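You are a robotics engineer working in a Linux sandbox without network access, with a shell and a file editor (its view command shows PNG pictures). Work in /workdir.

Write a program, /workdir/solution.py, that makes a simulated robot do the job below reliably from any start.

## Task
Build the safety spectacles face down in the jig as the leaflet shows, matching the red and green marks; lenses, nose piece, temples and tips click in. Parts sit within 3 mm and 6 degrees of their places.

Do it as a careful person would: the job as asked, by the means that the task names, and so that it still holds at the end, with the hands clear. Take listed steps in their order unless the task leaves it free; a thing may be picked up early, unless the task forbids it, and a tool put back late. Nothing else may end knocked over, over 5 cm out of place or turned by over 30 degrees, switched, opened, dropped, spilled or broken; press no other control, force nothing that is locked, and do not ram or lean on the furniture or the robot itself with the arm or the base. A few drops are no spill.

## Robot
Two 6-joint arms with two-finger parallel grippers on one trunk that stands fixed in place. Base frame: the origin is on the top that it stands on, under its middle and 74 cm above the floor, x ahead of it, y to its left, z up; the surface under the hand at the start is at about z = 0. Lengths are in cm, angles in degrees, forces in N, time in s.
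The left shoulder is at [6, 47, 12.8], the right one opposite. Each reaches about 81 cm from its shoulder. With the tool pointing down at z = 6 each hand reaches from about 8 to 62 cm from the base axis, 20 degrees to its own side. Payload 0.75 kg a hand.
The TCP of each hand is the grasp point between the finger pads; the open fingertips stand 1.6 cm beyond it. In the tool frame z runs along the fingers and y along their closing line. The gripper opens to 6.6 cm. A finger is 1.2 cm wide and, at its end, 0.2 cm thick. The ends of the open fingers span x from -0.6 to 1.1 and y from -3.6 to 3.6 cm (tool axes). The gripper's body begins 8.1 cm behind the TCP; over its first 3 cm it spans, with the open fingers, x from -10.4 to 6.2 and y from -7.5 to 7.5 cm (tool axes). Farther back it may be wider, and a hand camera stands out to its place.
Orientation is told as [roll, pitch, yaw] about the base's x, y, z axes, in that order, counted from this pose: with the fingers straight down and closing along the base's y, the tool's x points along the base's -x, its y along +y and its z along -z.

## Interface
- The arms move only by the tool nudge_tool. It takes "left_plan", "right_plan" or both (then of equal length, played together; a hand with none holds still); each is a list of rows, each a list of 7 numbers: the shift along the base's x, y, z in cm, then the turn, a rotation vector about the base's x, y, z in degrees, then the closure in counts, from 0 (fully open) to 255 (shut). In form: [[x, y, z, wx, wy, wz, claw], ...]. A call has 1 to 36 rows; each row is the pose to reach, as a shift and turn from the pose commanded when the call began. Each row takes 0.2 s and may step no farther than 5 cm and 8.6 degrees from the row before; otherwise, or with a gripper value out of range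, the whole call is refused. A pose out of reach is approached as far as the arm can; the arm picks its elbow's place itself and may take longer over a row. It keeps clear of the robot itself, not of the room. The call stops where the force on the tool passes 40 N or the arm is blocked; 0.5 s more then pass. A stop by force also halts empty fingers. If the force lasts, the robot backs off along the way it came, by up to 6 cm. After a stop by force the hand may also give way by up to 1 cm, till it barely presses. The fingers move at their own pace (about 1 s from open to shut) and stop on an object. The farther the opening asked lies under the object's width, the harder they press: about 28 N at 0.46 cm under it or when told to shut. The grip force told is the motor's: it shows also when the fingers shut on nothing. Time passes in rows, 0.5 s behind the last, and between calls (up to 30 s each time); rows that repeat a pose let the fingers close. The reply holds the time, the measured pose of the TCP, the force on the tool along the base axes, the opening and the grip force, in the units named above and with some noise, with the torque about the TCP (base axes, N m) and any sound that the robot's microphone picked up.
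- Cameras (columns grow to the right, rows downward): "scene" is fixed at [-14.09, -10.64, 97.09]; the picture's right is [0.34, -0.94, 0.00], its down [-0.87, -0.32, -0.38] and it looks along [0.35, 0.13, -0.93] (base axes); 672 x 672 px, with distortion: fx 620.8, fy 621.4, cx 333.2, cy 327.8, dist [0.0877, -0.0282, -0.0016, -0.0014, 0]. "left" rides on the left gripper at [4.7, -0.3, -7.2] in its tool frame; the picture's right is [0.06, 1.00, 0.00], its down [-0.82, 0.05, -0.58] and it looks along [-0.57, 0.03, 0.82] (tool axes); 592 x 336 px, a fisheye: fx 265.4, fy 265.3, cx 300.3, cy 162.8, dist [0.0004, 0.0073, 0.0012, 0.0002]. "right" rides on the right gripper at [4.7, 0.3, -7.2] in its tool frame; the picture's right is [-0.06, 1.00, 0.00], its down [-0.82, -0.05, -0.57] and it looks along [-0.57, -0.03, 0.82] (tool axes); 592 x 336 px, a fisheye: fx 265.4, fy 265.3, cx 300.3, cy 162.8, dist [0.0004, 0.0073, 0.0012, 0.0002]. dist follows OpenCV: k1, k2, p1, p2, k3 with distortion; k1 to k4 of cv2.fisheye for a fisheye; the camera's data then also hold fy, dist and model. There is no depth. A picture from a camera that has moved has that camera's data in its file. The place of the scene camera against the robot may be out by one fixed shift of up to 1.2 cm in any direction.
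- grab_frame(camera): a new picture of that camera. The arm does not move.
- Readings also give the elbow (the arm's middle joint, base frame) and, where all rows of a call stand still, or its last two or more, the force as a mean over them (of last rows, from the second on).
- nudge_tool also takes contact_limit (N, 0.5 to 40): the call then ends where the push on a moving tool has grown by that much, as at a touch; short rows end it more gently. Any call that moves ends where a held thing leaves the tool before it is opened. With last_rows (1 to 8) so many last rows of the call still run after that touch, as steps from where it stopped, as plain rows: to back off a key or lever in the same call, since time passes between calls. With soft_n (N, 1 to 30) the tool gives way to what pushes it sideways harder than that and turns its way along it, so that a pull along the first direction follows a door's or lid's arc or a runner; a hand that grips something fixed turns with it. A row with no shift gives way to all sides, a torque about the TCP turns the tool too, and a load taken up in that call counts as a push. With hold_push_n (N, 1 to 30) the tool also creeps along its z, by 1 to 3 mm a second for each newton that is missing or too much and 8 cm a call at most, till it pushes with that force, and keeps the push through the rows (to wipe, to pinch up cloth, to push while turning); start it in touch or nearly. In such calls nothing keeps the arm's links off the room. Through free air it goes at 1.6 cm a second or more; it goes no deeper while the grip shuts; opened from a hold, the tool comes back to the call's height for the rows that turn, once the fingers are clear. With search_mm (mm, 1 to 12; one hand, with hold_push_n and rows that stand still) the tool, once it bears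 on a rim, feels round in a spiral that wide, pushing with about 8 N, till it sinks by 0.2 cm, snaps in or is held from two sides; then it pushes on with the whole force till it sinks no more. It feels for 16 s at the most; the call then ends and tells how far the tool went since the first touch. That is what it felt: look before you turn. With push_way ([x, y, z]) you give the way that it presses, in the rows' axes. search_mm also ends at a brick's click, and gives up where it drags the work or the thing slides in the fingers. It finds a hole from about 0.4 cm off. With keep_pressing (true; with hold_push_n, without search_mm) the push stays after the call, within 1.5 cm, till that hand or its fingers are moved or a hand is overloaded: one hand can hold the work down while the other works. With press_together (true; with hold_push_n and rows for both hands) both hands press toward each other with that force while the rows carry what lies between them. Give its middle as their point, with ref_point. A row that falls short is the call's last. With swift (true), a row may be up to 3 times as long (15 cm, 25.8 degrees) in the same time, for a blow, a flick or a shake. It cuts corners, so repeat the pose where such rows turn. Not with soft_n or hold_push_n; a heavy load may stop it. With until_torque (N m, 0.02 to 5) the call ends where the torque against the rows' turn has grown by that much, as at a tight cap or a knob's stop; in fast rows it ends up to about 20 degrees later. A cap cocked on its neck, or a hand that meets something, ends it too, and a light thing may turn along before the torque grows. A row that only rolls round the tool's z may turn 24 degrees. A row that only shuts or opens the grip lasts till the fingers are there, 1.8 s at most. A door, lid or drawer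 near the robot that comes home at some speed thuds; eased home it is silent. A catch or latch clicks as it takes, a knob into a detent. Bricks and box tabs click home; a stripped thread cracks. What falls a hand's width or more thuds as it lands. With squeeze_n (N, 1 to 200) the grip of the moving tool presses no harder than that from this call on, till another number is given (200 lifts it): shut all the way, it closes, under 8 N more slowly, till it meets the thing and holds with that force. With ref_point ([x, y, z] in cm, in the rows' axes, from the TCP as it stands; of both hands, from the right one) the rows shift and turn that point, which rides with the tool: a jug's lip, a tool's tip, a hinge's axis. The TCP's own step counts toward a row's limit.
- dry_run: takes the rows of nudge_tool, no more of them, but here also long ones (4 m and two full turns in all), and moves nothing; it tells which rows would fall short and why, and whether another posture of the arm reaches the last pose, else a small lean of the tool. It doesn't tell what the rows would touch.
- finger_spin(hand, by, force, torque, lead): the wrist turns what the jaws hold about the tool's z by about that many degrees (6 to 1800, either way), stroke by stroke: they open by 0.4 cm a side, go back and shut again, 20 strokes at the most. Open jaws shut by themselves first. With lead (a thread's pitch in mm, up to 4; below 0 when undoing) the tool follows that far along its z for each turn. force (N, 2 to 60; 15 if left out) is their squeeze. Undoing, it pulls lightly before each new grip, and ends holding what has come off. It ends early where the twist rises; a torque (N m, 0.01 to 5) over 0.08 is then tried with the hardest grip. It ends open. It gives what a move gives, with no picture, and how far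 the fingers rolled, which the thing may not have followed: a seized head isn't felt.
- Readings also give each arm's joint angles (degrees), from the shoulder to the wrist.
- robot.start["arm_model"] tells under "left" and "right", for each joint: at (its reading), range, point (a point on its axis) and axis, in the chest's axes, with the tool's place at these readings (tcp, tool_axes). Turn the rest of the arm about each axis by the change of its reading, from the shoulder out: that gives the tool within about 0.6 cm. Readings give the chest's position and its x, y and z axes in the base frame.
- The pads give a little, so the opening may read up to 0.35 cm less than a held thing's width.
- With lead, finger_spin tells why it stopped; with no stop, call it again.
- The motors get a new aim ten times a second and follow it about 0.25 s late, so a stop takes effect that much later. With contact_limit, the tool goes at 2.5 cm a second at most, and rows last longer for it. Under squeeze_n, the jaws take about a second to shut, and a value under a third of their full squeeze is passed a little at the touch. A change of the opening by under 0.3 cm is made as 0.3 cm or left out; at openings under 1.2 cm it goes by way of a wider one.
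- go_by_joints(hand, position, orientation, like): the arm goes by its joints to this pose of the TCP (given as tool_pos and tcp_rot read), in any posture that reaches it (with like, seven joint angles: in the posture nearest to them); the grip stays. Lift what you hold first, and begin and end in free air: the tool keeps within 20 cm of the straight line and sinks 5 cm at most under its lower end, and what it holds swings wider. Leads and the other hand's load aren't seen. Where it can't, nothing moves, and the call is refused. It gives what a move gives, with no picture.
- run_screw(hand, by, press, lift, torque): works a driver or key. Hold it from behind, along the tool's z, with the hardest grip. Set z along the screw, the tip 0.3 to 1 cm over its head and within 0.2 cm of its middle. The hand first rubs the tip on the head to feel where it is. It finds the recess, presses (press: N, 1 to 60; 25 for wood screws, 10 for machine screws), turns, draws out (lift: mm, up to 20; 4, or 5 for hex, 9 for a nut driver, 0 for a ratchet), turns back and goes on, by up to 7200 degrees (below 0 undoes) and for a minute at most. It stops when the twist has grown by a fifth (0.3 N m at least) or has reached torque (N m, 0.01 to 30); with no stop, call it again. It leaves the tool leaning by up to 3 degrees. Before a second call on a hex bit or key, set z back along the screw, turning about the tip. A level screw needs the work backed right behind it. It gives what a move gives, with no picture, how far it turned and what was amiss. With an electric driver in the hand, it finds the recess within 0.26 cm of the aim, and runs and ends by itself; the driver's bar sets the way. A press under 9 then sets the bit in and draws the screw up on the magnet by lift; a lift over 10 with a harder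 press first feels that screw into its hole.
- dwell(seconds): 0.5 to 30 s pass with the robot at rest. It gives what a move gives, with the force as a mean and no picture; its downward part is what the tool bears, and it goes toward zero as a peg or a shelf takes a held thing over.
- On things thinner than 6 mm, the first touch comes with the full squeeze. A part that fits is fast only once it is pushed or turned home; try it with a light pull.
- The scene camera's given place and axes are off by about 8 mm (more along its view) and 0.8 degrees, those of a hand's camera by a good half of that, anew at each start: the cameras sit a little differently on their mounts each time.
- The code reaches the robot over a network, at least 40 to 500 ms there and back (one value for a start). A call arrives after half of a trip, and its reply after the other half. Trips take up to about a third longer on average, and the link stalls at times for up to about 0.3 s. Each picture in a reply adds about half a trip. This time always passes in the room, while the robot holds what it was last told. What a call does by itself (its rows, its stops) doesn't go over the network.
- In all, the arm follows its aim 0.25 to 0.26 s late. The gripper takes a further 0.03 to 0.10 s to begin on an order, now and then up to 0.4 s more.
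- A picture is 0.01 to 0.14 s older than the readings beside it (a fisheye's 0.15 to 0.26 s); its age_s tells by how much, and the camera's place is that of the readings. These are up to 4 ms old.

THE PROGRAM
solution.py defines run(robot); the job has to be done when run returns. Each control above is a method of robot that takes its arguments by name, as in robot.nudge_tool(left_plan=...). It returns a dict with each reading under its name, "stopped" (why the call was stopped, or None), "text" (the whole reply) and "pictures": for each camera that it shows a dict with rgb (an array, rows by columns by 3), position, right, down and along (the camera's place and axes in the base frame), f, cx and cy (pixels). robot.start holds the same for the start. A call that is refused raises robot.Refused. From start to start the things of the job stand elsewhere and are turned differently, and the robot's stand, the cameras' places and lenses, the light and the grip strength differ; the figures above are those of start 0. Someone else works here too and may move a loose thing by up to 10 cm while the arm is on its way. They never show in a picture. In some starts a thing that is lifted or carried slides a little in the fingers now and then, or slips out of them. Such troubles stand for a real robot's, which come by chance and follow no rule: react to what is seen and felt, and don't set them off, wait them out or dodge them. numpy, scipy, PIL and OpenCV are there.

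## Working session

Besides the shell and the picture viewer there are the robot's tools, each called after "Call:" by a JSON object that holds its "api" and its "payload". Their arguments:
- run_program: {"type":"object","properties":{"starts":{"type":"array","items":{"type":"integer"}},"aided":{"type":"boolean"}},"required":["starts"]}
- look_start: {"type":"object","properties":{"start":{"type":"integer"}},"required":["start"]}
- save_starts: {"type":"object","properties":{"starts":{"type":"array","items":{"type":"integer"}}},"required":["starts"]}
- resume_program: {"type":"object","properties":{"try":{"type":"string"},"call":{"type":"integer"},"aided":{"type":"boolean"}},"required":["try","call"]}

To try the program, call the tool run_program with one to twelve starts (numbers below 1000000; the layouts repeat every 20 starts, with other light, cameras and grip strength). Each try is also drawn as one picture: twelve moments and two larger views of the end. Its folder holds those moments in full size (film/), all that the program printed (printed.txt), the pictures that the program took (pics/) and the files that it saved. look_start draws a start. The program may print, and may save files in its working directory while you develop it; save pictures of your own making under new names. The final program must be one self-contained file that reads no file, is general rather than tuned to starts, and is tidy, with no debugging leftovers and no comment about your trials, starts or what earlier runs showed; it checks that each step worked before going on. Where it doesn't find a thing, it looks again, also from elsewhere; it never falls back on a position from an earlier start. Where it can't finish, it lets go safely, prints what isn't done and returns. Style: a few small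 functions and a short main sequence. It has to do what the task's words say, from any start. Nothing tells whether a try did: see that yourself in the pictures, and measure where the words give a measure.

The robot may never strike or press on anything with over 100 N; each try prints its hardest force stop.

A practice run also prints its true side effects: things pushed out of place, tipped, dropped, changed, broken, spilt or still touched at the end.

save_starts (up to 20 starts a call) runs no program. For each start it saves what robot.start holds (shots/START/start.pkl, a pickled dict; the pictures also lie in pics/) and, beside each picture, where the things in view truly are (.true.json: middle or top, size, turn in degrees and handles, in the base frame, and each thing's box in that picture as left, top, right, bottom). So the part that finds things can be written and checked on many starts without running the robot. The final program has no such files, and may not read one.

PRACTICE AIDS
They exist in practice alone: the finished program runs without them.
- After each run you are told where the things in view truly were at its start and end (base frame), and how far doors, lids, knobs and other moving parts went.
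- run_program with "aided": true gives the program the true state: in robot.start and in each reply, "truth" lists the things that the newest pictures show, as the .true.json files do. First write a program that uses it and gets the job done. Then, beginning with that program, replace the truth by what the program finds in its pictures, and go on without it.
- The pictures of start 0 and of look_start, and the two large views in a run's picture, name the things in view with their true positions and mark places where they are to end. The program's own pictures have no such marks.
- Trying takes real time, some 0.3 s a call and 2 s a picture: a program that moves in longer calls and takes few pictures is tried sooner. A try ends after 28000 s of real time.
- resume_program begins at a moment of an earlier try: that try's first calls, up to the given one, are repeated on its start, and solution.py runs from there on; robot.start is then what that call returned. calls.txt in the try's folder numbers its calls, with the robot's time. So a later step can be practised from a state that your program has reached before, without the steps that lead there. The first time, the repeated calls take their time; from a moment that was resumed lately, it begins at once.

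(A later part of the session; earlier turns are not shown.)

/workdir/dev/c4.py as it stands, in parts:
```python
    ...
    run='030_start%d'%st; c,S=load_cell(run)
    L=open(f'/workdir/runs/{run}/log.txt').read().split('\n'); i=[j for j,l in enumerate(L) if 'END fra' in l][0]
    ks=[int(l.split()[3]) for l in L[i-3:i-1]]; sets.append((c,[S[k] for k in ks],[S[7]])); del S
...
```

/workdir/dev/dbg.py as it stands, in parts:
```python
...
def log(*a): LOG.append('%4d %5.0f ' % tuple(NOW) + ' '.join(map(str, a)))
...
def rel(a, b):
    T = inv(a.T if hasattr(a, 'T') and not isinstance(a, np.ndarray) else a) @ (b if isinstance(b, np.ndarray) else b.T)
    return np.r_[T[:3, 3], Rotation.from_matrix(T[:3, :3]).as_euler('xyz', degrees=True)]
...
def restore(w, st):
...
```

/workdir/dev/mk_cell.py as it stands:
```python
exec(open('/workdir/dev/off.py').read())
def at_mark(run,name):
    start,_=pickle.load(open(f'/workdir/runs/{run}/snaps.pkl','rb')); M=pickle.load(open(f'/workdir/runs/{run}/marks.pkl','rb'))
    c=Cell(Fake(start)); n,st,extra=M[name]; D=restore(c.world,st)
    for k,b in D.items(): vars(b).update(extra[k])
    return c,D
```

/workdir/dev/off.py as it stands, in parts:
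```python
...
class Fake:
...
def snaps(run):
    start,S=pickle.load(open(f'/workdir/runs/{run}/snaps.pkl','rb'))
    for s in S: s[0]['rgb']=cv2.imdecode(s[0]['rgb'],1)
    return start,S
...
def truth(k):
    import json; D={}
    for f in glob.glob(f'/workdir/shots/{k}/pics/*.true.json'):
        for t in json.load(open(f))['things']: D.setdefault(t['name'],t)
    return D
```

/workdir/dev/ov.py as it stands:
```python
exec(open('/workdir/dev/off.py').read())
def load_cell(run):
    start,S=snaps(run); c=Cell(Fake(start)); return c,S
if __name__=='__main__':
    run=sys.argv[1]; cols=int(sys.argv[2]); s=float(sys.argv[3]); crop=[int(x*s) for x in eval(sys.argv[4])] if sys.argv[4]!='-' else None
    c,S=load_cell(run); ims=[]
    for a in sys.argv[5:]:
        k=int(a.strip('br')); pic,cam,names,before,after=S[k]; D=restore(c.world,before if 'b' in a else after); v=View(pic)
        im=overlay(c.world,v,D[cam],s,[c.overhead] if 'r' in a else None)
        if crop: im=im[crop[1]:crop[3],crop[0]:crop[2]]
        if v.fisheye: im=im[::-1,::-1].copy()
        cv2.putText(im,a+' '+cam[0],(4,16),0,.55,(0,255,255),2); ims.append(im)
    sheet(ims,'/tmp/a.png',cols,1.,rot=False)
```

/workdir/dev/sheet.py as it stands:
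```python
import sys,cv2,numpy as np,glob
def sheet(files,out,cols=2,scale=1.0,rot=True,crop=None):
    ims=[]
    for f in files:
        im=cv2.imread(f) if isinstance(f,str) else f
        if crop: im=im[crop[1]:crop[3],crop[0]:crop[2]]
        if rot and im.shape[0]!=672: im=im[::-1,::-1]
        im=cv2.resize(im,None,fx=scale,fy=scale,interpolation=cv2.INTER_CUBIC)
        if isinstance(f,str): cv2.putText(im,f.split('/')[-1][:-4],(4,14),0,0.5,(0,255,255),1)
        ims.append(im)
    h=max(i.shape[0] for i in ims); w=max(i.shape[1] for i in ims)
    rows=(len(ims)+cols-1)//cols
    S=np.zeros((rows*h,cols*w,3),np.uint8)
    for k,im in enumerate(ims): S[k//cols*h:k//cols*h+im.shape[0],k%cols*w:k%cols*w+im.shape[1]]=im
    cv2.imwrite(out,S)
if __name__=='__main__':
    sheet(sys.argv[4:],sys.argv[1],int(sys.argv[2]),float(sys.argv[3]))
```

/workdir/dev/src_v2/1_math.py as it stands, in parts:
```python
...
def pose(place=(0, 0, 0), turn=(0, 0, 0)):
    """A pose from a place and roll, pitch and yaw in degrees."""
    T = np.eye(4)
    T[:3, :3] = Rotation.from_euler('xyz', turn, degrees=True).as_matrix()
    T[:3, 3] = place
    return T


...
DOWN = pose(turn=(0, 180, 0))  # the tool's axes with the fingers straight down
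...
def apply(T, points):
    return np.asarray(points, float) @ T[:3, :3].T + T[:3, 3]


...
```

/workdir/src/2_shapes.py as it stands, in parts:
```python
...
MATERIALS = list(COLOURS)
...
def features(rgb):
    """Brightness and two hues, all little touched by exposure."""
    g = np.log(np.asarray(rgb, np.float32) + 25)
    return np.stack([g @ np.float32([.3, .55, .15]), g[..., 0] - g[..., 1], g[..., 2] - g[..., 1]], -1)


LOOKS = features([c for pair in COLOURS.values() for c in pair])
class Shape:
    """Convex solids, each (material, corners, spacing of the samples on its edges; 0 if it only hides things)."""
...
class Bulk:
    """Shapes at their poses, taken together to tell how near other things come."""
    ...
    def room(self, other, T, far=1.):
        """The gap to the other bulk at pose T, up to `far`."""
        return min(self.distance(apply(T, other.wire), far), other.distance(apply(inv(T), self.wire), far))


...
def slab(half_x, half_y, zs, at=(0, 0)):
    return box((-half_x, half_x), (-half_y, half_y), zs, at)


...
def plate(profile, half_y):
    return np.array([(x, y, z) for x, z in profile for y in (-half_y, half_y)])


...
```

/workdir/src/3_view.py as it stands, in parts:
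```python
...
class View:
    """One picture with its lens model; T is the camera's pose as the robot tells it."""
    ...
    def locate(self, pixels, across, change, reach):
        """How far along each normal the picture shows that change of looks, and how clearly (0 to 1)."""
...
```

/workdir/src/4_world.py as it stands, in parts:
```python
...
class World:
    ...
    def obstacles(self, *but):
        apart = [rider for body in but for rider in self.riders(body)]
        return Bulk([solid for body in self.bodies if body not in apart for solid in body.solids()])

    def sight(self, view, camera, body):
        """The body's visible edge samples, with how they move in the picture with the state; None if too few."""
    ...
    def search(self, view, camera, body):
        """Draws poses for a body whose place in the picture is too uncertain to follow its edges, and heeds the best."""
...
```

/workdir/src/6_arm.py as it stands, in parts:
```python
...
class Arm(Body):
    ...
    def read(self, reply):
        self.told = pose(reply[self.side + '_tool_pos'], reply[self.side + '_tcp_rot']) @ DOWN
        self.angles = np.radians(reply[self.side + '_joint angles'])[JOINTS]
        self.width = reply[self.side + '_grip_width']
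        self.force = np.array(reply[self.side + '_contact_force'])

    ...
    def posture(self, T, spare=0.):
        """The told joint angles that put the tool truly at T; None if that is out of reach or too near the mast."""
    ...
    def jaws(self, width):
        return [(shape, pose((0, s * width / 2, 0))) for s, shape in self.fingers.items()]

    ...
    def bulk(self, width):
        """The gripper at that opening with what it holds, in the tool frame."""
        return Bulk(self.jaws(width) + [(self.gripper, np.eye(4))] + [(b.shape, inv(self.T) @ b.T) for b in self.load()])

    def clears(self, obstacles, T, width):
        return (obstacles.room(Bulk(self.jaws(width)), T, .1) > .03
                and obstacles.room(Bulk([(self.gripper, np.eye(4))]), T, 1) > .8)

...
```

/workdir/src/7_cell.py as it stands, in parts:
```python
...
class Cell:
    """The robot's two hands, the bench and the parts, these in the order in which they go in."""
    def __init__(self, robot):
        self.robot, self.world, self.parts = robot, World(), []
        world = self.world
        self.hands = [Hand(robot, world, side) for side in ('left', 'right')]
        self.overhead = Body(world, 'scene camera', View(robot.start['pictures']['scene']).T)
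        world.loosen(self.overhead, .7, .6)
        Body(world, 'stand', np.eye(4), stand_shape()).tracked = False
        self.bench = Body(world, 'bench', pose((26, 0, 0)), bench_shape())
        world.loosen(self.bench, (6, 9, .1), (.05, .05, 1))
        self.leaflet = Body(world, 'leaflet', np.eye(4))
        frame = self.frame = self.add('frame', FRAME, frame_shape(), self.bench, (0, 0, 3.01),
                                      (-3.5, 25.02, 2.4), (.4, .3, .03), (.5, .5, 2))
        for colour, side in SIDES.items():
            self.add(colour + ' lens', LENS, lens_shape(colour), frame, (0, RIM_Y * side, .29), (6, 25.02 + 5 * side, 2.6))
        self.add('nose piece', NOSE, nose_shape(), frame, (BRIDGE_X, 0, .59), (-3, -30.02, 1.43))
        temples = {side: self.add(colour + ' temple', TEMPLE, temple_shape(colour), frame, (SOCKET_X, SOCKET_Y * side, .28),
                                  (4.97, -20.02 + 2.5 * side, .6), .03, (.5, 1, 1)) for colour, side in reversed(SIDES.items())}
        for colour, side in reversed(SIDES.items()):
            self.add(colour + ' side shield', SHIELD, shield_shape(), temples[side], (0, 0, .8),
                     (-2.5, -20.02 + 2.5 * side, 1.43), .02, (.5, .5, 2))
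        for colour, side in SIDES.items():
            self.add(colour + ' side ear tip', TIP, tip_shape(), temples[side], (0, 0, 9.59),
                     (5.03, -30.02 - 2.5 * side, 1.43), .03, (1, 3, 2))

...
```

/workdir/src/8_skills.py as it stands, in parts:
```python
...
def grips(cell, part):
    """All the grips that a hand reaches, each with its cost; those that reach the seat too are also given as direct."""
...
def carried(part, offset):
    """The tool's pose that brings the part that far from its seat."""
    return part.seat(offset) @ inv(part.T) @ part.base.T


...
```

```bash
cd /workdir; python dev/ov.py 030_start0 2 1.5 - 123r 123 124 125r 125 126r
```

```text
(no output)
```

View /tmp/a.png

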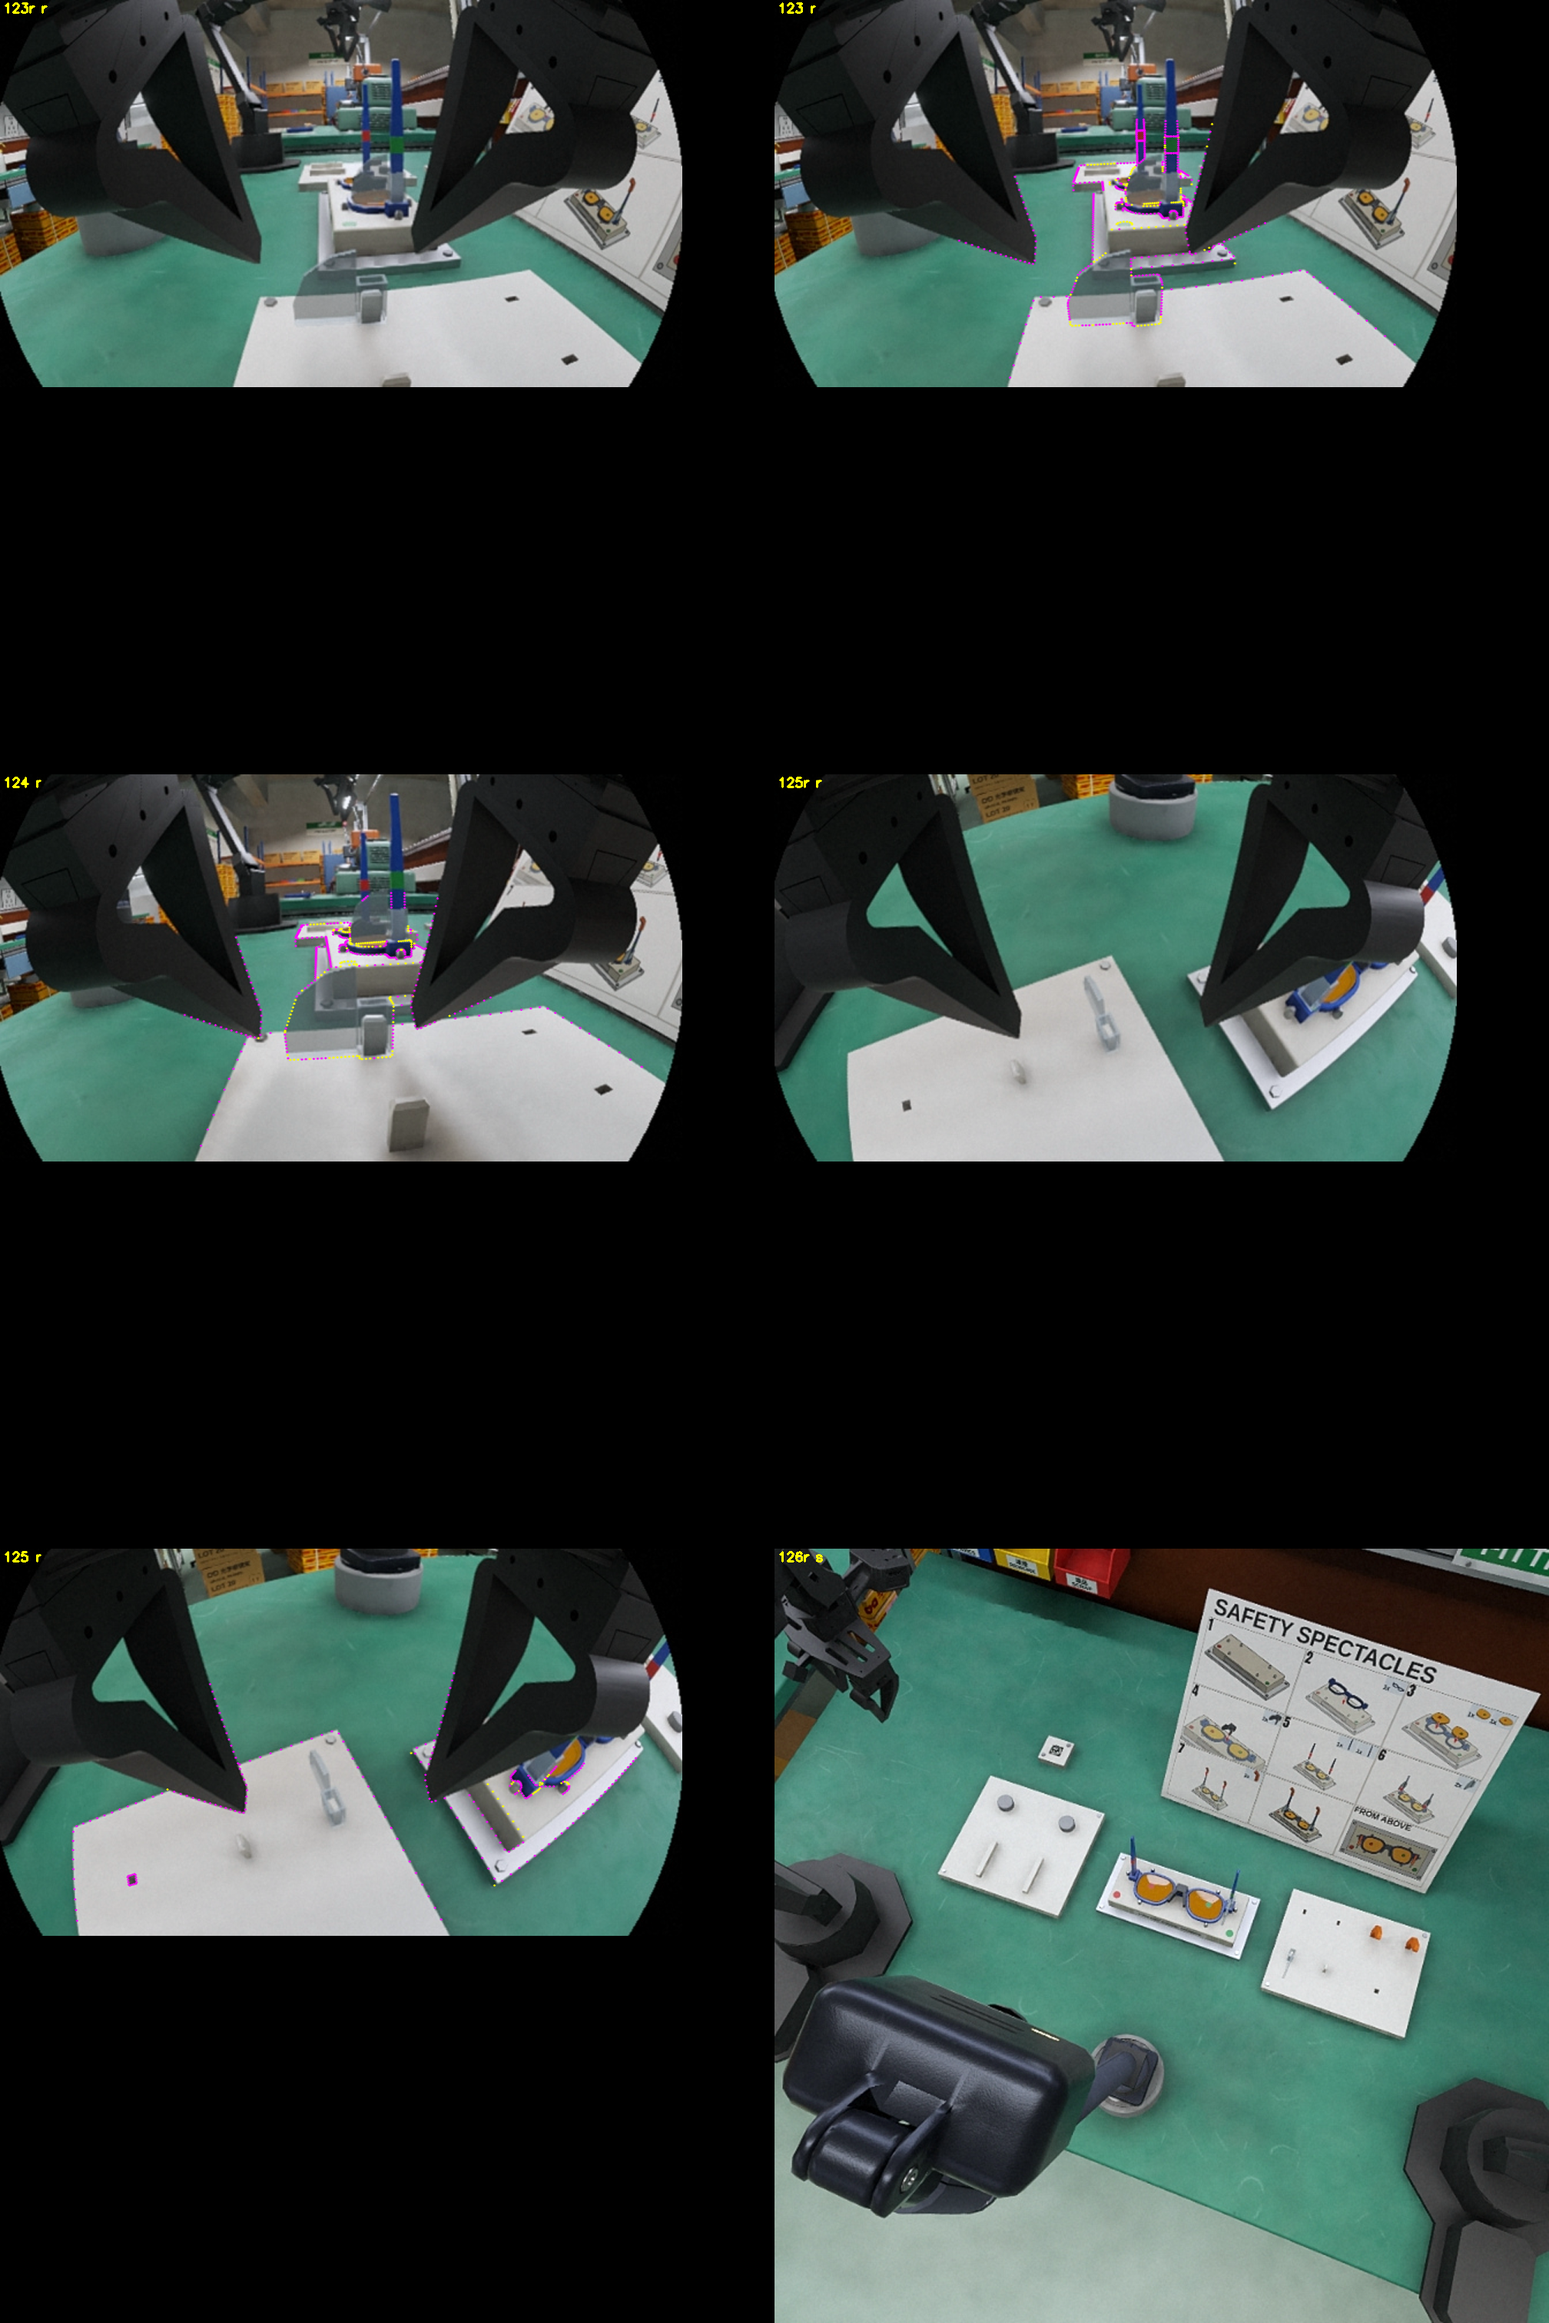

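```bash
cd /workdir; sed -n '/MARK nospie0/,/MARK nospie2/p' runs/030_start4/log.txt | cut -c1-200; sed -n '/MARK gretem0/,/MARK fra2/p' runs/030_start15/log.txt | cut -c1-220 | sed 's/|[a-z]* moved \[[^]]*\]//g'; grep -B6 -A3 "!!.*force\|!!.*N" runs/030_start19/log.txt | grep -B6 -A3 -i "40\|force" | cut -c1-220 | sed 's/|[a-z]* moved \[[^]]*\]//g' | head -30
```

```text
 268   394 MARK nospie0
 271   403    look 51 s 0.1s ben:0.99 
 273   412   face r True far 16 az -121 el 67
 274   412    look 52 r 0.7s ben:0.97 
 276   423   face r True far 16 az 139 el 67
 277   423    look 53 r 0.2s ben:1.00 
 277   423   recognise [ 30.26 -27.02   0.36   9.55   6.44 136.27] 0.81 nospie [ -3.74 -30.07  -2.16  -0.14  -0.43   0.31] (err [-9.59  9.29  1.03] tilt 14 yaw 49.0 z 0.8)
 277   423    look 54 r 0.1s nospie:0.77 
 277   423   examine True nospie [  3.93 -38.88  -3.47   9.46   8.79 138.93] (err [-0.45 -0.16 -0.23] tilt 14 yaw 49.0 z 0.8) [ 30.72 -27.56   0.63]
 277   423   take TROUBLE there is no room to grip it
 277   423 TROUBLE nose piece there is no room to grip it
 277   423 END nospie False [  3.93 -38.88  -3.47   9.46   8.79 138.93] (err [-0.45 -0.16 -0.23] tilt 14 yaw 49.0 z 0.8) frame [-0.04  0.03  0.04  0.14  0.43 -0.31] (err [ 0.12 -0.15 -0.01] tilt 0 yaw
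 277   423   recover nospie [  3.93 -38.88  -3.47   9.46   8.79 138.93] (err [-0.45 -0.16 -0.23] tilt 14 yaw 49.0 z 0.8)
 277   423 MARK nospie1
 277   423   take TROUBLE there is no room to grip it
 277   423 TROUBLE nose piece there is no room to grip it
 277   423 END nospie False [  3.93 -38.88  -3.47   9.46   8.79 138.93] (err [-0.45 -0.16 -0.23] tilt 14 yaw 49.0 z 0.8) frame [-0.04  0.03  0.04  0.14  0.43 -0.31] (err [ 0.12 -0.15 -0.01] tilt 0 yaw
 277   423   recover nospie [  3.93 -38.88  -3.47   9.46   8.79 138.93] (err [-0.45 -0.16 -0.23] tilt 14 yaw 49.0 z 0.8)
 277   423 MARK nospie2
 382   681 MARK gretem0
 389   702    look 69 r 0.2s ben:0.85 gretem:1.00  
 391   704    look 70 r 0.2s ben:0.89 gretem:1.00  
 394   708    go True 3 [-0.02 -0.05  0.12 -0.05  0.05 -0.3 ] [ 1.  1. -2.]
 399   713    look 71 r 0.3s ben:0.95 gretem:0.95   
 399   713   take gretem [  4.18 -15.36   0.86  -0.04  -1.3   -0.31] (err [ 0.07 -0.06  0.01] tilt 0 yaw -90.0 z 9.8) inhand [ 0.01  0.02  0.09  0.18  1.67 -0.46] grip right direct w0.39 open 1.8 [  0.3   0.    3.1   0. 
 404   732   face l True far 25 az 61 el 38
 405   732    look 72 r 0.4s ben:0.98 fra:0.91 gretem:0.97   
 406   732    look 73 l 0.5s ben:0.99 fra:0.94 gretem:0.93   
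 414   742     sink 7 off [-0.03  0.02  0.02] F [ 2.  5. -1.] lead [ 0.06 -0.14  0.79]
 419   746     sink 5 off [-0.03 -0.06 -0.08] F [1. 4. 1.] lead [ 0.12 -0.19  0.38]
 420   746    look 74 r 0.5s ben:0.97 fra:0.73 gretem:0.96   
 421   746    look 75 l 0.5s ben:0.99 fra:0.91 gretem:0.90   
 441   768     sink 20 off [-0.01  0.02  0.02] F [-1. -4.  0.] lead [-0.13  0.05 -0.23]
 441   768   hover gretem [-0.01  0.02  1.09  1.37 -0.2  -0.03] (err [ 0.15 -0.02  0.03] tilt 2 yaw -89.0 z 10.0)
 446   773     sink 5 off [-0.01  0.14  0.35] F [-0.  2.  9.] lead [ 0.05 -0.38 -0.42]
 448   793    !! None stopped in row 5 (right hand): it sank and bears again, or is held from two sides; the commanded pose is now the measured one
 448   793    search ['the right tool went since the first touch: [-0.05, 0.58, -0.62]', 'stopped in row 5 (right hand): it sank and bears again, or is held from two sides; the commanded pose is now the measured one']
 469   814    !! None stopped in row 1 (right hand): the force on the tool passed its limit at 40 N (the readings are from after the stop); the commanded pose is now the measured one
 469   814     sink 21 off [-0.22  0.71  0.71] F [1. 5. 1.] lead [0. 0. 0.]
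 469   814   plug r w0.32 gretem [-0.22  0.71  0.21 11.59 -4.26  3.62] (err [-0.27 -0.05  0.42] tilt 14 yaw -85.0 z 9.1)
 476   820    look 76 r 1.0s ben:0.99 fra:0.82 gretem:0.92   
 477   820    look 77 l 0.5s ben:0.99 fra:0.95 gretem:0.92   
 485   830     sink 7 off [0.05 0.05 0.01] F [1. 3. 1.] lead [-0.3  -0.25 -1.43]
 486   831     sink 0 off [ 0.11 -0.3  -0.29] F [-3. -6. -1.] lead [-0.33  0.01 -1.97]
 487   831    look 78 r 0.5s ben:0.97 fra:0.80 gretem:0.97   
 488   831    look 79 l 0.5s ben:0.98 fra:0.97 gretem:0.87   
 499   844     sink 11 off [-0.02  0.11 -0.02] F [-0.  0.  2.] lead [-0.34 -0.18 -2.28]
 499   844   hover gretem [-0.    0.11  1.05 -0.94  0.2   0.4 ] (err [ 0.1  -0.1   0.02] tilt 10 yaw -84.0 z 10.1)
 502   847     sink 3 off [-0.01 -0.08 -0.03] F [1. 1. 2.] lead [0.02 0.12 0.2 ]
 506   851    !! snap None
 506   851     sink 4 off [0.12 0.07 0.4 ] F [0. 1. 9.] lead [-0.19  0.08 -0.32]
 506   851   plug r w0.29 gretem [ 0.06  0.05 -0.09 -0.69 -0.17  0.18] (err [ 0.05  0.21 -0.11] tilt 9 yaw -84.0 z 9.0)
 512   858    look 80 r 0.6s ben:0.96 fra:0.86  
 513   858    look 81 l 0.5s ben:0.99 fra:0.98  
 513   858   leave gretem [-0.02 -0.01 -0.02  0.03  0.1   0.03] (err [ 0.04  0.08 -0.04] tilt 9 yaw -83.0 z 9.0)
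 513   858 END gretem True [-0.02 -0.01 -0.02  0.03  0.1   0.03] (err [ 0.04  0.08 -0.04] tilt 9 yaw -83.0 z 9.0) frame [-0.42  0.04  0.49  0.26  9.31  5.55] (err [-0.45 -0.04  0.14] tilt 9 yaw -84.0 z 3.9)
 513   858 MARK fra1
 513   858   take TROUBLE there is no room to grip it
 513   858 TROUBLE frame there is no room to grip it
 513   858 END fra False [-0.42  0.04  0.49  0.26  9.31  5.55] (err [-0.45 -0.04  0.14] tilt 9 yaw -84.0 z 3.9) frame [-0.42  0.04  0.49  0.26  9.31  5.55] (err [-0.45 -0.04  0.14] tilt 9 yaw -84.0 z 3.9)
 513   858   recover fra [-0.42  0.04  0.49  0.26  9.31  5.55] (err [-0.45 -0.04  0.14] tilt 9 yaw -84.0 z 3.9)
 513   858 MARK fra2
1152  1458    look 139 r 0.5s ben:0.92 fra:0.97 grelen:1.00   
1152  1458   leave grelen [-0.02  0.07  0.06 -0.18 -0.61  0.12] (err [-0.03  0.01  0.05] tilt 0 yaw -90.0 z 3.6)
1165  1492     sink 5 off [ 0.04  0.06 -0.15] F [-2.  4.  2.] lead [ 0.16 -0.11  0.08]
1167  1494     sink 2 off [ 0.08 -0.04  0.95] F [-2.  1.  6.] lead [-0.1   0.05 -0.4 ]
1170  1497    !! snap None
1170  1497     sink 3 off [ 0.07 -0.11  0.9 ] F [-0.  3. 15.] lead [-0.23  0.16 -1.18]
1175  1502    look 140 l 0.4s ben:0.96 fra:0.95  
1175  1502   press grelen [-0.02  0.02 -0.01  0.33 -0.02 -0.12] (err [-0.04  0.07  0.08] tilt 0 yaw -91.0 z 3.5)
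--
1214  1607    look 150 r 0.5s ben:0.94 fra:0.93 nospie:0.86   
1215  1607    look 151 l 0.6s ben:0.87 fra:0.93 nospie:0.79   
1222  1617     sink 7 off [-0.08 -0.08 -0.08] F [-2. -2.  1.] lead [-0.07  0.49 -0.7 ]
1222  1617   hover nospie [-0.08 -0.08  0.69 -1.28  1.52 -0.35] (err [-0.04 -0.06  0.06] tilt 2 yaw -91.0 z 4.7)
1226  1621     sink 4 off [0.06 0.09 0.38] F [-0.  0.  9.] lead [-0.05 -0.21 -0.41]
1228  1640    search ['the right tool went since the first touch: [0.03, -0.01, -0.04]']
1230  1642    !! snap None
1230  1642     sink 2 off [0.08 0.07 0.54] F [-6. -9. 17.] lead [-0.13 -0.07 -0.04]
1230  1642   plug r w1.47 nospie [ 0.08  0.07  0.04 -0.9   1.1  -0.06] (err [ 0.11  0.08 -0.  ] tilt 1 yaw -90.0 z 4.1)
1236  1649    look 152 r 0.5s ben:0.97 fra:0.94  
--
1277  1731     sink 4 off [ 0.04  0.1  -0.06] F [0. 0. 2.] lead [-0.3  -0.12 -1.59]
1278  1731    look 159 r 0.5s ben:0.99 fra:0.75 gretem:0.96   
1279  1731    look 160 l 0.6s ben:0.98 fra:0.77 gretem:0.86   
1286  1740     sink 7 off [-0.03 -0.01  0.01] F [0. 2. 2.] lead [-0.11 -0.17 -1.52]
1286  1740   hover gretem [-0.03 -0.01  1.08 -0.29  0.94 -0.1 ] (err [ 0.08 -0.12  0.08] tilt 1 yaw -88.0 z 9.9)
1292  1747     sink 6 off [ 0.04 -0.01 -0.03] F [0. 1. 2.] lead [-0.07 -0.03 -0.15]
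1295  1750    !! snap None
1295  1750     sink 3 off [0.12 0.   0.57] F [-1. -1. 10.] lead [-0.24  0.   -0.57]
--
1344  1835    look 168 r 0.5s ben:0.96 fra:0.76 redtem:0.96   
```

```bash
cd /workdir; grep -B4 -A2 "passed its limit" runs/030_start19/log.txt | cut -c1-200 | sed 's/|[a-z]* moved \[[^]]*\]//g'; cat > /tmp/r.py <<'E'
exec(open('/workdir/dev/mk_cell.py').read())
c,D=at_mark('030_start4','nospie1'); part=D['nose piece']; print(rel(np.eye(4),part), 'lowest', apply(part.T,part.model.wire)[:,2].min(), 'bench',c.bench.T[:3,3])
others=c.world.obstacles(part,*c.hands); own=Bulk([(part.shape,np.eye(4))])
G=sorted(grips(c,part),key=lambda g:g.cost); print(len(G))
import collections; C=collections.Counter()
for g in G:
    T=part.T@g.T; h=g.hand
    C[(h.side,g.direct,g.pinch.width,h.clears(own,g.T,g.pinch.width+.3),round(max(-.3,others.room(Bulk(h.jaws(g.opening)),T,.1)),1),others.room(Bulk([(h.gripper,np.eye(4))]),T,1)>.8)]+=1
for k,v in sorted(C.items()):
    if k[3] and k[5]: print(k,v)
E
python /tmp/r.py; python dev/ov.py 030_start4 2 3 "(200,0,400,170)" 52r 53r 54b 54
```

```text
1350  1845     sink 5 off [-0.06  0.   -0.11] F [-3. -8. -1.] lead [ 0.23 -0.01 -2.52]
1350  1845   hover redtem [-0.06  0.    0.96 -0.71  0.27 -0.06] (err [ 0.1  -0.03  0.03] tilt 1 yaw -88.0 z 9.9)
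1353  1848     sink 3 off [0.08 0.2  0.48] F [0. 3. 3.] lead [-0.08 -0.26 -0.39]
1355  1867    search ['the right tool went since the first touch: [-0.27, 0.3, -0.54]']
1372  1885    !! None stopped in row 1 (right hand): the force on the tool passed its limit at 40 N (the readings are from after the stop); the commanded pose is now the measured one
1372  1885     sink 17 off [-0.24  0.59  0.75] F [ 1.  2. -2.] lead [0. 0. 0.]
1372  1885   plug r w0.32 redtem [-0.24  0.59  0.25  6.19 -3.19  0.71] (err [ 0.2  -0.02 -0.03] tilt 10 yaw -86.0 z 9.2)
[ 30.28 -27.1    0.03   9.64   8.38 138.09] lowest -0.5552128260009438 bench [26.05 11.81 -0.01]
615
('right', False, 1.72, np.True_, -0.3, np.True_) 33
```

View /tmp/a.png

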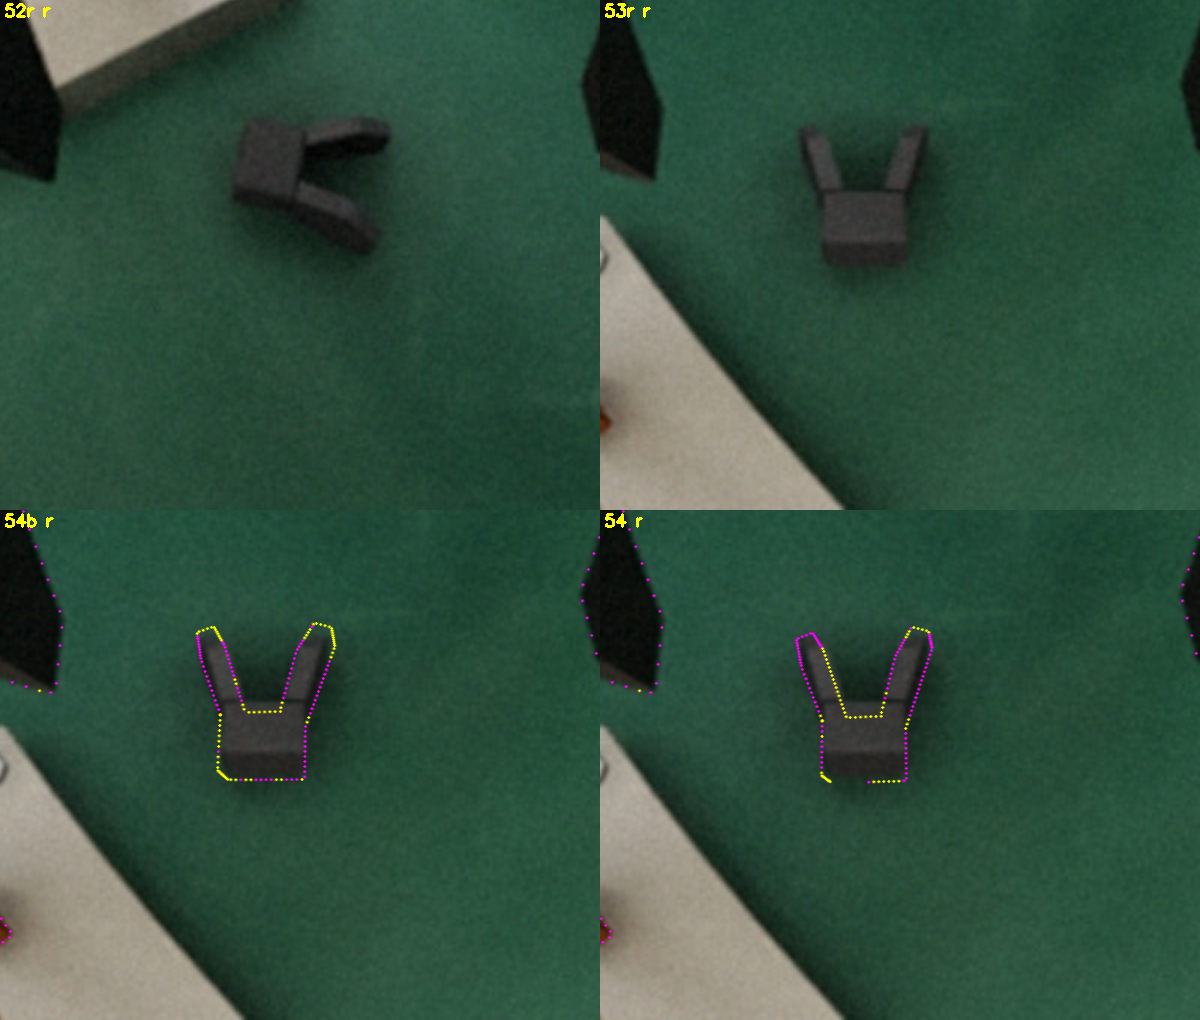

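```bash
cd /workdir; cat > /tmp/r.py <<'E'
exec(open('/workdir/dev/mk_cell.py').read())
c,D=at_mark('030_start4','nospie1'); part=D['nose piece']
for T in (part.T, pose((30.4,-27,.52),(0,-14,139))):
    part.T=T
    others=c.world.obstacles(part,*c.hands); own=Bulk([(part.shape,np.eye(4))])
    G=sorted(grips(c,part),key=lambda g:g.cost); print(len(G))
    import collections; C=collections.Counter()
    for g in G:
        T=part.T@g.T; h=g.hand
        C[(h.side,g.direct,g.pinch.width,bool(h.clears(own,g.T,g.pinch.width+.3)),bool(others.room(Bulk(h.jaws(g.opening)),T,.1)>.03),bool(others.room(Bulk([(h.gripper,np.eye(4))]),T,1)>.8))]+=1
    for k,v in sorted(C.items()): print(k,v)
print([(b.name,b.T[:3,3]) for b in c.world.bodies if b.shape and b.name in ('leaflet','stand')])
c,D=at_mark('030_start3','nospie1'); part=D['nose piece']; h=part.base
g=carried(part,(0,0,.52+2.7)); print(rel(np.eye(4),g@DOWN), h.posture(g), c.world.obstacles(h).room(h.bulk(h.width),g,2.5))
E
python /tmp/r.py; grep "take nospie" runs/030_start3/log.txt | cut -c150-
```

```text
615
('right', False, 1.52, False, False, False) 52
('right', False, 1.52, False, False, True) 7
('right', False, 1.52, False, True, False) 27
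('right', False, 1.52, False, True, True) 6
('right', False, 1.52, True, False, False) 107
('right', False, 1.52, True, True, False) 51
('right', False, 1.72, False, False, False) 67
('right', False, 1.72, False, False, True) 5
('right', False, 1.72, True, False, False) 140
('right', False, 1.72, True, False, True) 33
('right', True, 1.72, False, False, False) 37
('right', True, 1.72, True, False, False) 83
705
('right', False, 1.52, False, True, False) 30
('right', False, 1.52, False, True, True) 12
('right', False, 1.52, True, False, False) 76
('right', False, 1.52, True, False, True) 19
('right', False, 1.52, True, True, True) 113
('right', False, 1.72, True, False, False) 292
('right', False, 1.72, True, False, True) 53
('right', True, 1.72, True, False, False) 110
[('stand', array([0., 0., 0.])), ('leaflet', array([42.14,  1.22, -0.47]))]
[32.49  2.11  9.06 -7.15 -1.33 -1.  ] None 2.5
  7.32  8.4   0.82] grip right direct w1.52 open 2.9 [  0.2   0.    0.3   0.  -10.    0. ]
```

```bash
cd /workdir; cat > /tmp/r.py <<'E'
import glob,re
for f in sorted(glob.glob('runs/030_start*/log.txt')):
    cur=None; out=[]
    for l in open(f):
        w=l.split()
        if len(w)<4: continue
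        if w[2]=='MARK': cur=w[3][:6]; 
        if w[2]=='MARK' and 'shi' in cur: out.append('| '+cur[0])
        if cur and 'shi' in cur:
            if w[2]=='look' and (m:=re.search(cur+r':([\d.]+)',l)): out.append(w[4]+m.group(1)[1:])
            if w[2] in('take','thread','leave'): out.append(w[2][:2].upper())
    if out: print(f[9:16],' '.join(out)[:230])
E
python /tmp/r.py; grep -h "leave ...shi" -B3 runs/030_start{9,13}/log.txt | grep look | cut -c1-40;  python dev/ov.py 030_start0 2 4 "(220,30,380,190)" 123r 123 124r 124
```

```text
start0/ | g r.71 r.71 r.67 TA r.93 l.85 r.77 l.91 TH r.53 l.96 r.76 l.98 LE | r r.61 r.42 TA | r l.70 TA | r TA | r TA
start1/ | g r.73 r.86 r.66 TA r.72 l.81 r.87 l.76 TH r.76 l.80 r.69 l.84 LE | r l.88 l.79 l.95 TA l.87 r.95 l.87 r.00 TH l.66 r.90 l.78 r.89 LE
start10 | g r.72 r.79 r.78 TA r.97 l.96 r.52 l.98 TH r.80 l.85 r.79 l.91 LE | r r.79 r.56 r.57 TA r.00 l.90 r.45 l.91 TH r.79 l.89 r.87 l.85 LE
start13 | g r.60 r.77 r.83 TA l.00 r.90 l.00 TH r.81 l.86 r.61 l.69 LE | r r.71 r.55 r.53 TA r.97 l.85 r.61 l.96 TH r.81 l.85 r.89 l.86 LE
start19 | g r.86 r.71 r.89 TA r.00 l.98 r.73 l.98 TH r.82 l.95 r.72 l.70 LE | r r.83 r.54 r.56 TA r.96 l.85 r.81 l.86 TH r.81 l.90 r.89 l.81 LE
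start9/ | g r.83 r.59 r.73 TA r.78 l.84 r.61 l.00 TH r.90 l.69 r.68 l.95 LE | r r.83 r.74 r.73 TA r.00 l.88 r.00 l.91 TH r.91 l.87 r.86 l.84 LE
 610  1020    look 92 l 1.1s ben:0.93 gr
 615  1027    look 93 r 1.4s ben:0.97 fr
 616  1027    look 94 l 0.6s ben:0.93 gr
 694  1144    look 103 l 0.6s ben:0.96 f
 699  1151    look 104 r 0.2s ben:1.00 f
 700  1151    look 105 l 0.5s ben:0.96 f
 697   991    look 111 l 0.6s ben:0.98 f
 702   998    look 112 r 1.1s ben:0.97 f
 703   998    look 113 l 1.2s ben:0.99 f
 782  1107    look 122 l 0.5s ben:0.99 f
 787  1113    look 123 r 0.3s ben:1.00 f
 788  1113    look 124 l 0.6s ben:0.99 f
```

View /tmp/a.png

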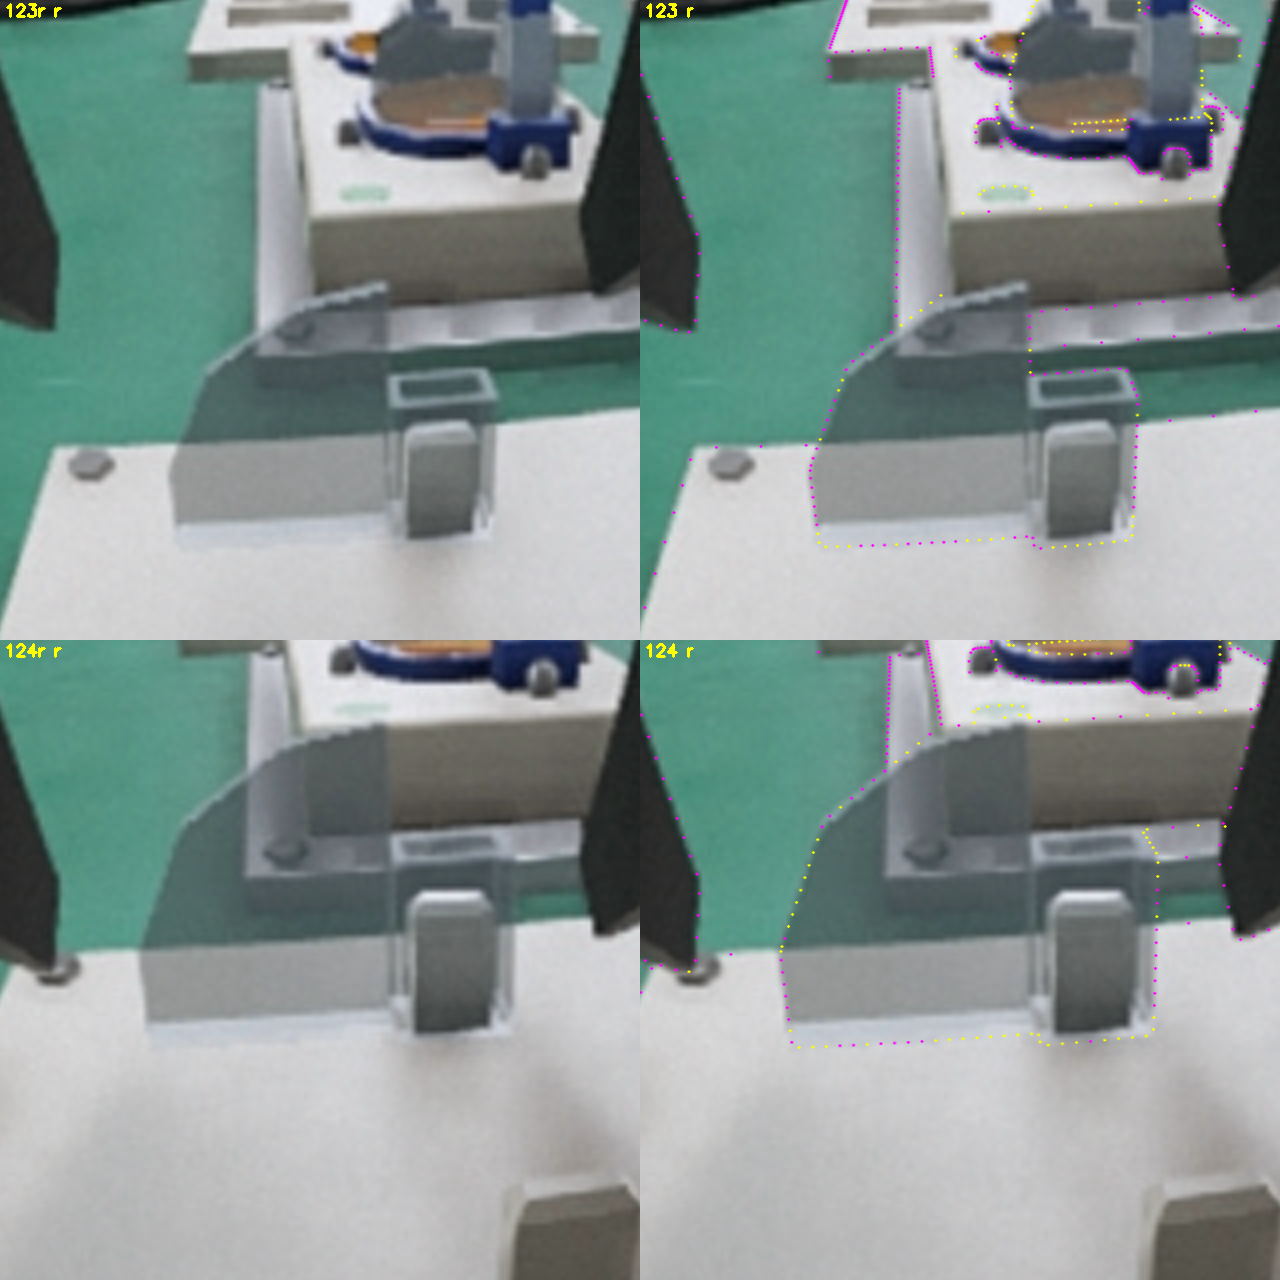

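```bash
cd /workdir; cat > dev/h1.py <<'E'
exec(open('/workdir/dev/mk_cell.py').read())
def variant(up,side,foot):
    k=MATERIALS.index('clear'); LOOKS[2*k]=features(up); LOOKS[2*k+1]=features(side)
    z=-.01 if foot else 0
    wing = [(-.63, z), (-.63, 3.62), (-1.58, 3.51), (-2.8, 2.6), (-3.39, 1.19), (-3.39, z)]
    return Shape([('clear', slab(.63, .39, (z, 2.16)), .15), ('clear', plate(wing, .12), .15)])
V=[((160,168,168),(160,168,168),0),((160,168,168),(160,168,168),1),((165,175,180),(95,110,110),1),((110,122,122),(110,122,122),1),((125,140,140),(125,140,140),1),((150,162,165),(110,122,122),1)]
R=[]
for s in (0,1,9,10,13,19):
    run=f'030_start{s}'; start,S=snaps(run); c=Cell(Fake(start)); cur=None
    for l in open(f'runs/{run}/log.txt'):
        w=l.split()
        if len(w)>3 and w[2]=='MARK': cur=w[3]
        if len(w)>3 and w[2]=='look' and cur in('greshi0','redshi0'):
            pic,cam,names,before,after=S[int(w[3])]; v=View(pic); row=[]
            for var in V:
                D=restore(c.world,after); p=D[('green' if cur[0]=='g' else 'red')+' side shield']; p.shape=variant(*var)
                res=[]
                for off in ((0,0,0),(.5,.4,.5)):
                    T=p.T; p.T=pose(off)@T; g=c.world.sight(v,D[cam],p); p.T=T
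                    if not g: res+=[np.nan,0]; continue
                    miss,clear=v.locate(g[1],g[2],g[3],2); res+=[np.average((abs(miss)<1)&(clear>0),weights=g[4]),g[4].sum()]
                row.append(res)
            R.append(row)
R=np.array(R)
for i,var in enumerate(V): print(var,'match pct',np.nanpercentile(R[:,i,0],[3,10,25,50]),'weight',np.nanpercentile(R[:,i,1],[10,50]),'false',np.nanpercentile(R[:,i,2],[50,90,97]))
E
python dev/h1.py
```

```text
((160, 168, 168), (160, 168, 168), 0) match pct [0.53 0.61 0.72 0.81] weight [ 8.88 26.47] false [0.06 0.21 0.3 ]
((160, 168, 168), (160, 168, 168), 1) match pct [0.53 0.59 0.73 0.84] weight [ 0.   12.02] false [0.07 0.15 0.27]
((165, 175, 180), (95, 110, 110), 1) match pct [0.29 0.46 0.63 0.72] weight [11.06 18.63] false [0.08 0.24 0.42]
((110, 122, 122), (110, 122, 122), 1) match pct [0.53 0.59 0.74 0.82] weight [ 0.   12.02] false [0.06 0.14 0.27]
((125, 140, 140), (125, 140, 140), 1) match pct [0.57 0.61 0.74 0.84] weight [ 0.   12.02] false [0.07 0.14 0.27]
((150, 162, 165), (110, 122, 122), 1) match pct [0.32 0.47 0.63 0.73] weight [11.06 18.63] false [0.11 0.26 0.43]
```

```bash
cd /workdir; cat > /tmp/r.py <<'E'
exec(open('/workdir/dev/off.py').read())
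print(os.listdir('shots'))
for k in range(20):
    D=truth(k)
    if k==0: print({n:t['size'] for n,t in D.items()})
    print(k,[(n[:12],np.round(t['centre']).tolist(),t['size'][0]) for n,t in D.items() if not any(w in n for w in ('lens','temple','shield','tip','frame','leaflet','tray'))])
E
python /tmp/r.py | cut -c1-700
```

```text
['3', '8', '5', '17', '9', '2', '11', '13', '6', '14', '19', '7', '0', '10', '18', '15', '12', '16', '4', '1']
{'frame front': [15.6, 4.8, 1.1], 'side shield': [0.8, 4.0, 3.6], 'red-dot lens': [4.9, 3.9, 0.5], 'red-band temple': [0.4, 0.9, 11.2], 'ear tip': [0.7, 3.0, 5.2], 'green-dot lens': [4.9, 3.9, 0.5], 'green-band temple': [0.4, 0.9, 11.2], 'nose piece': [2.7, 3.0, 2.0], 'leaflet': [42.0, 19.3, 26.5], 'steel test ball': [1.6, 1.6, 1.6]}
0 [('nose piece', [31.0, -38.0, 1.0], 2.7), ('steel test b', [44.0, 29.0, 1.0], 1.6)]
1 [('nose piece', [25.0, -0.0, 1.0], 2.7), ('steel test b', [49.0, 34.0, 1.0], 1.6)]
2 [('nose piece', [43.0, -44.0, 1.0], 2.7)]
3 [('nose piece', [34.0, -35.0, 1.0], 2.7)]
4 [('nose piece', [31.0, -27.0, 1.0], 2.7), ('steel test b', [44.0, 39.0, 1.0], 1.6)]
5 [('nose piece', [15.0, -4.0, 1.0], 2.7), ('steel test b', [39.0, 34.0, 1.0], 1.6)]
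6 [('nose piece', [14.0, -20.0, 1.0], 2.7), ('steel test b', [39.0, 19.0, 1.0], 1.6)]
7 [('nose piece', [37.0, 2.0, 1.0], 2.7), ('steel test b', [49.0, 34.0, 1.0], 1.6)]
8 [('nose piece', [38.0, -15.0, 1.0], 2.7), ('steel test b', [49.0, 24.0, 1.0], 1.6)]
9 [('nose piece', [38.0, -13.0, 1.0], 2.7), ('steel test b', [49.0, 24.0, 1.0], 1.6)]
10 [('nose piece', [41.0, -30.0, 1.0], 2.7), ('steel test b', [49.0, 29.0, 1.0], 1.6)]
11 [('nose piece', [31.0, -37.0, 1.0], 2.7), ('steel test b', [44.0, 29.0, 1.0], 1.6)]
12 [('nose piece', [9.0, 5.0, 1.0], 2.7), ('steel test b', [39.0, 29.0, 1.0], 1.6)]
13 [('steel test b', [44.0, 24.0, 1.0], 1.6)]
14 [('nose piece', [8.0, -14.0, 1.0], 2.7), ('steel test b', [44.0, 24.0, 1.0], 1.6)]
15 [('nose piece', [16.0, 8.0, 1.0], 2.7), ('steel test b', [49.0, 34.0, 1.0], 1.6)]
16 [('nose piece', [37.0, -1.0, 1.0], 2.7), ('steel test b', [44.0, 34.0, 1.0], 1.6)]
17 [('nose piece', [22.0, 1.0, 1.0], 2.7), ('steel test b', [49.0, 34.0, 1.0], 1.6)]
18 [('nose piece', [38.0, -27.0, 1.0], 2.7), ('steel test b', [44.0, 29.0, 1.0], 1.6)]
19 [('nose piece', [15.0, -9.0, 1.0], 2.7), ('steel test b', [49.0, 24.0, 1.0], 1.6)]
```

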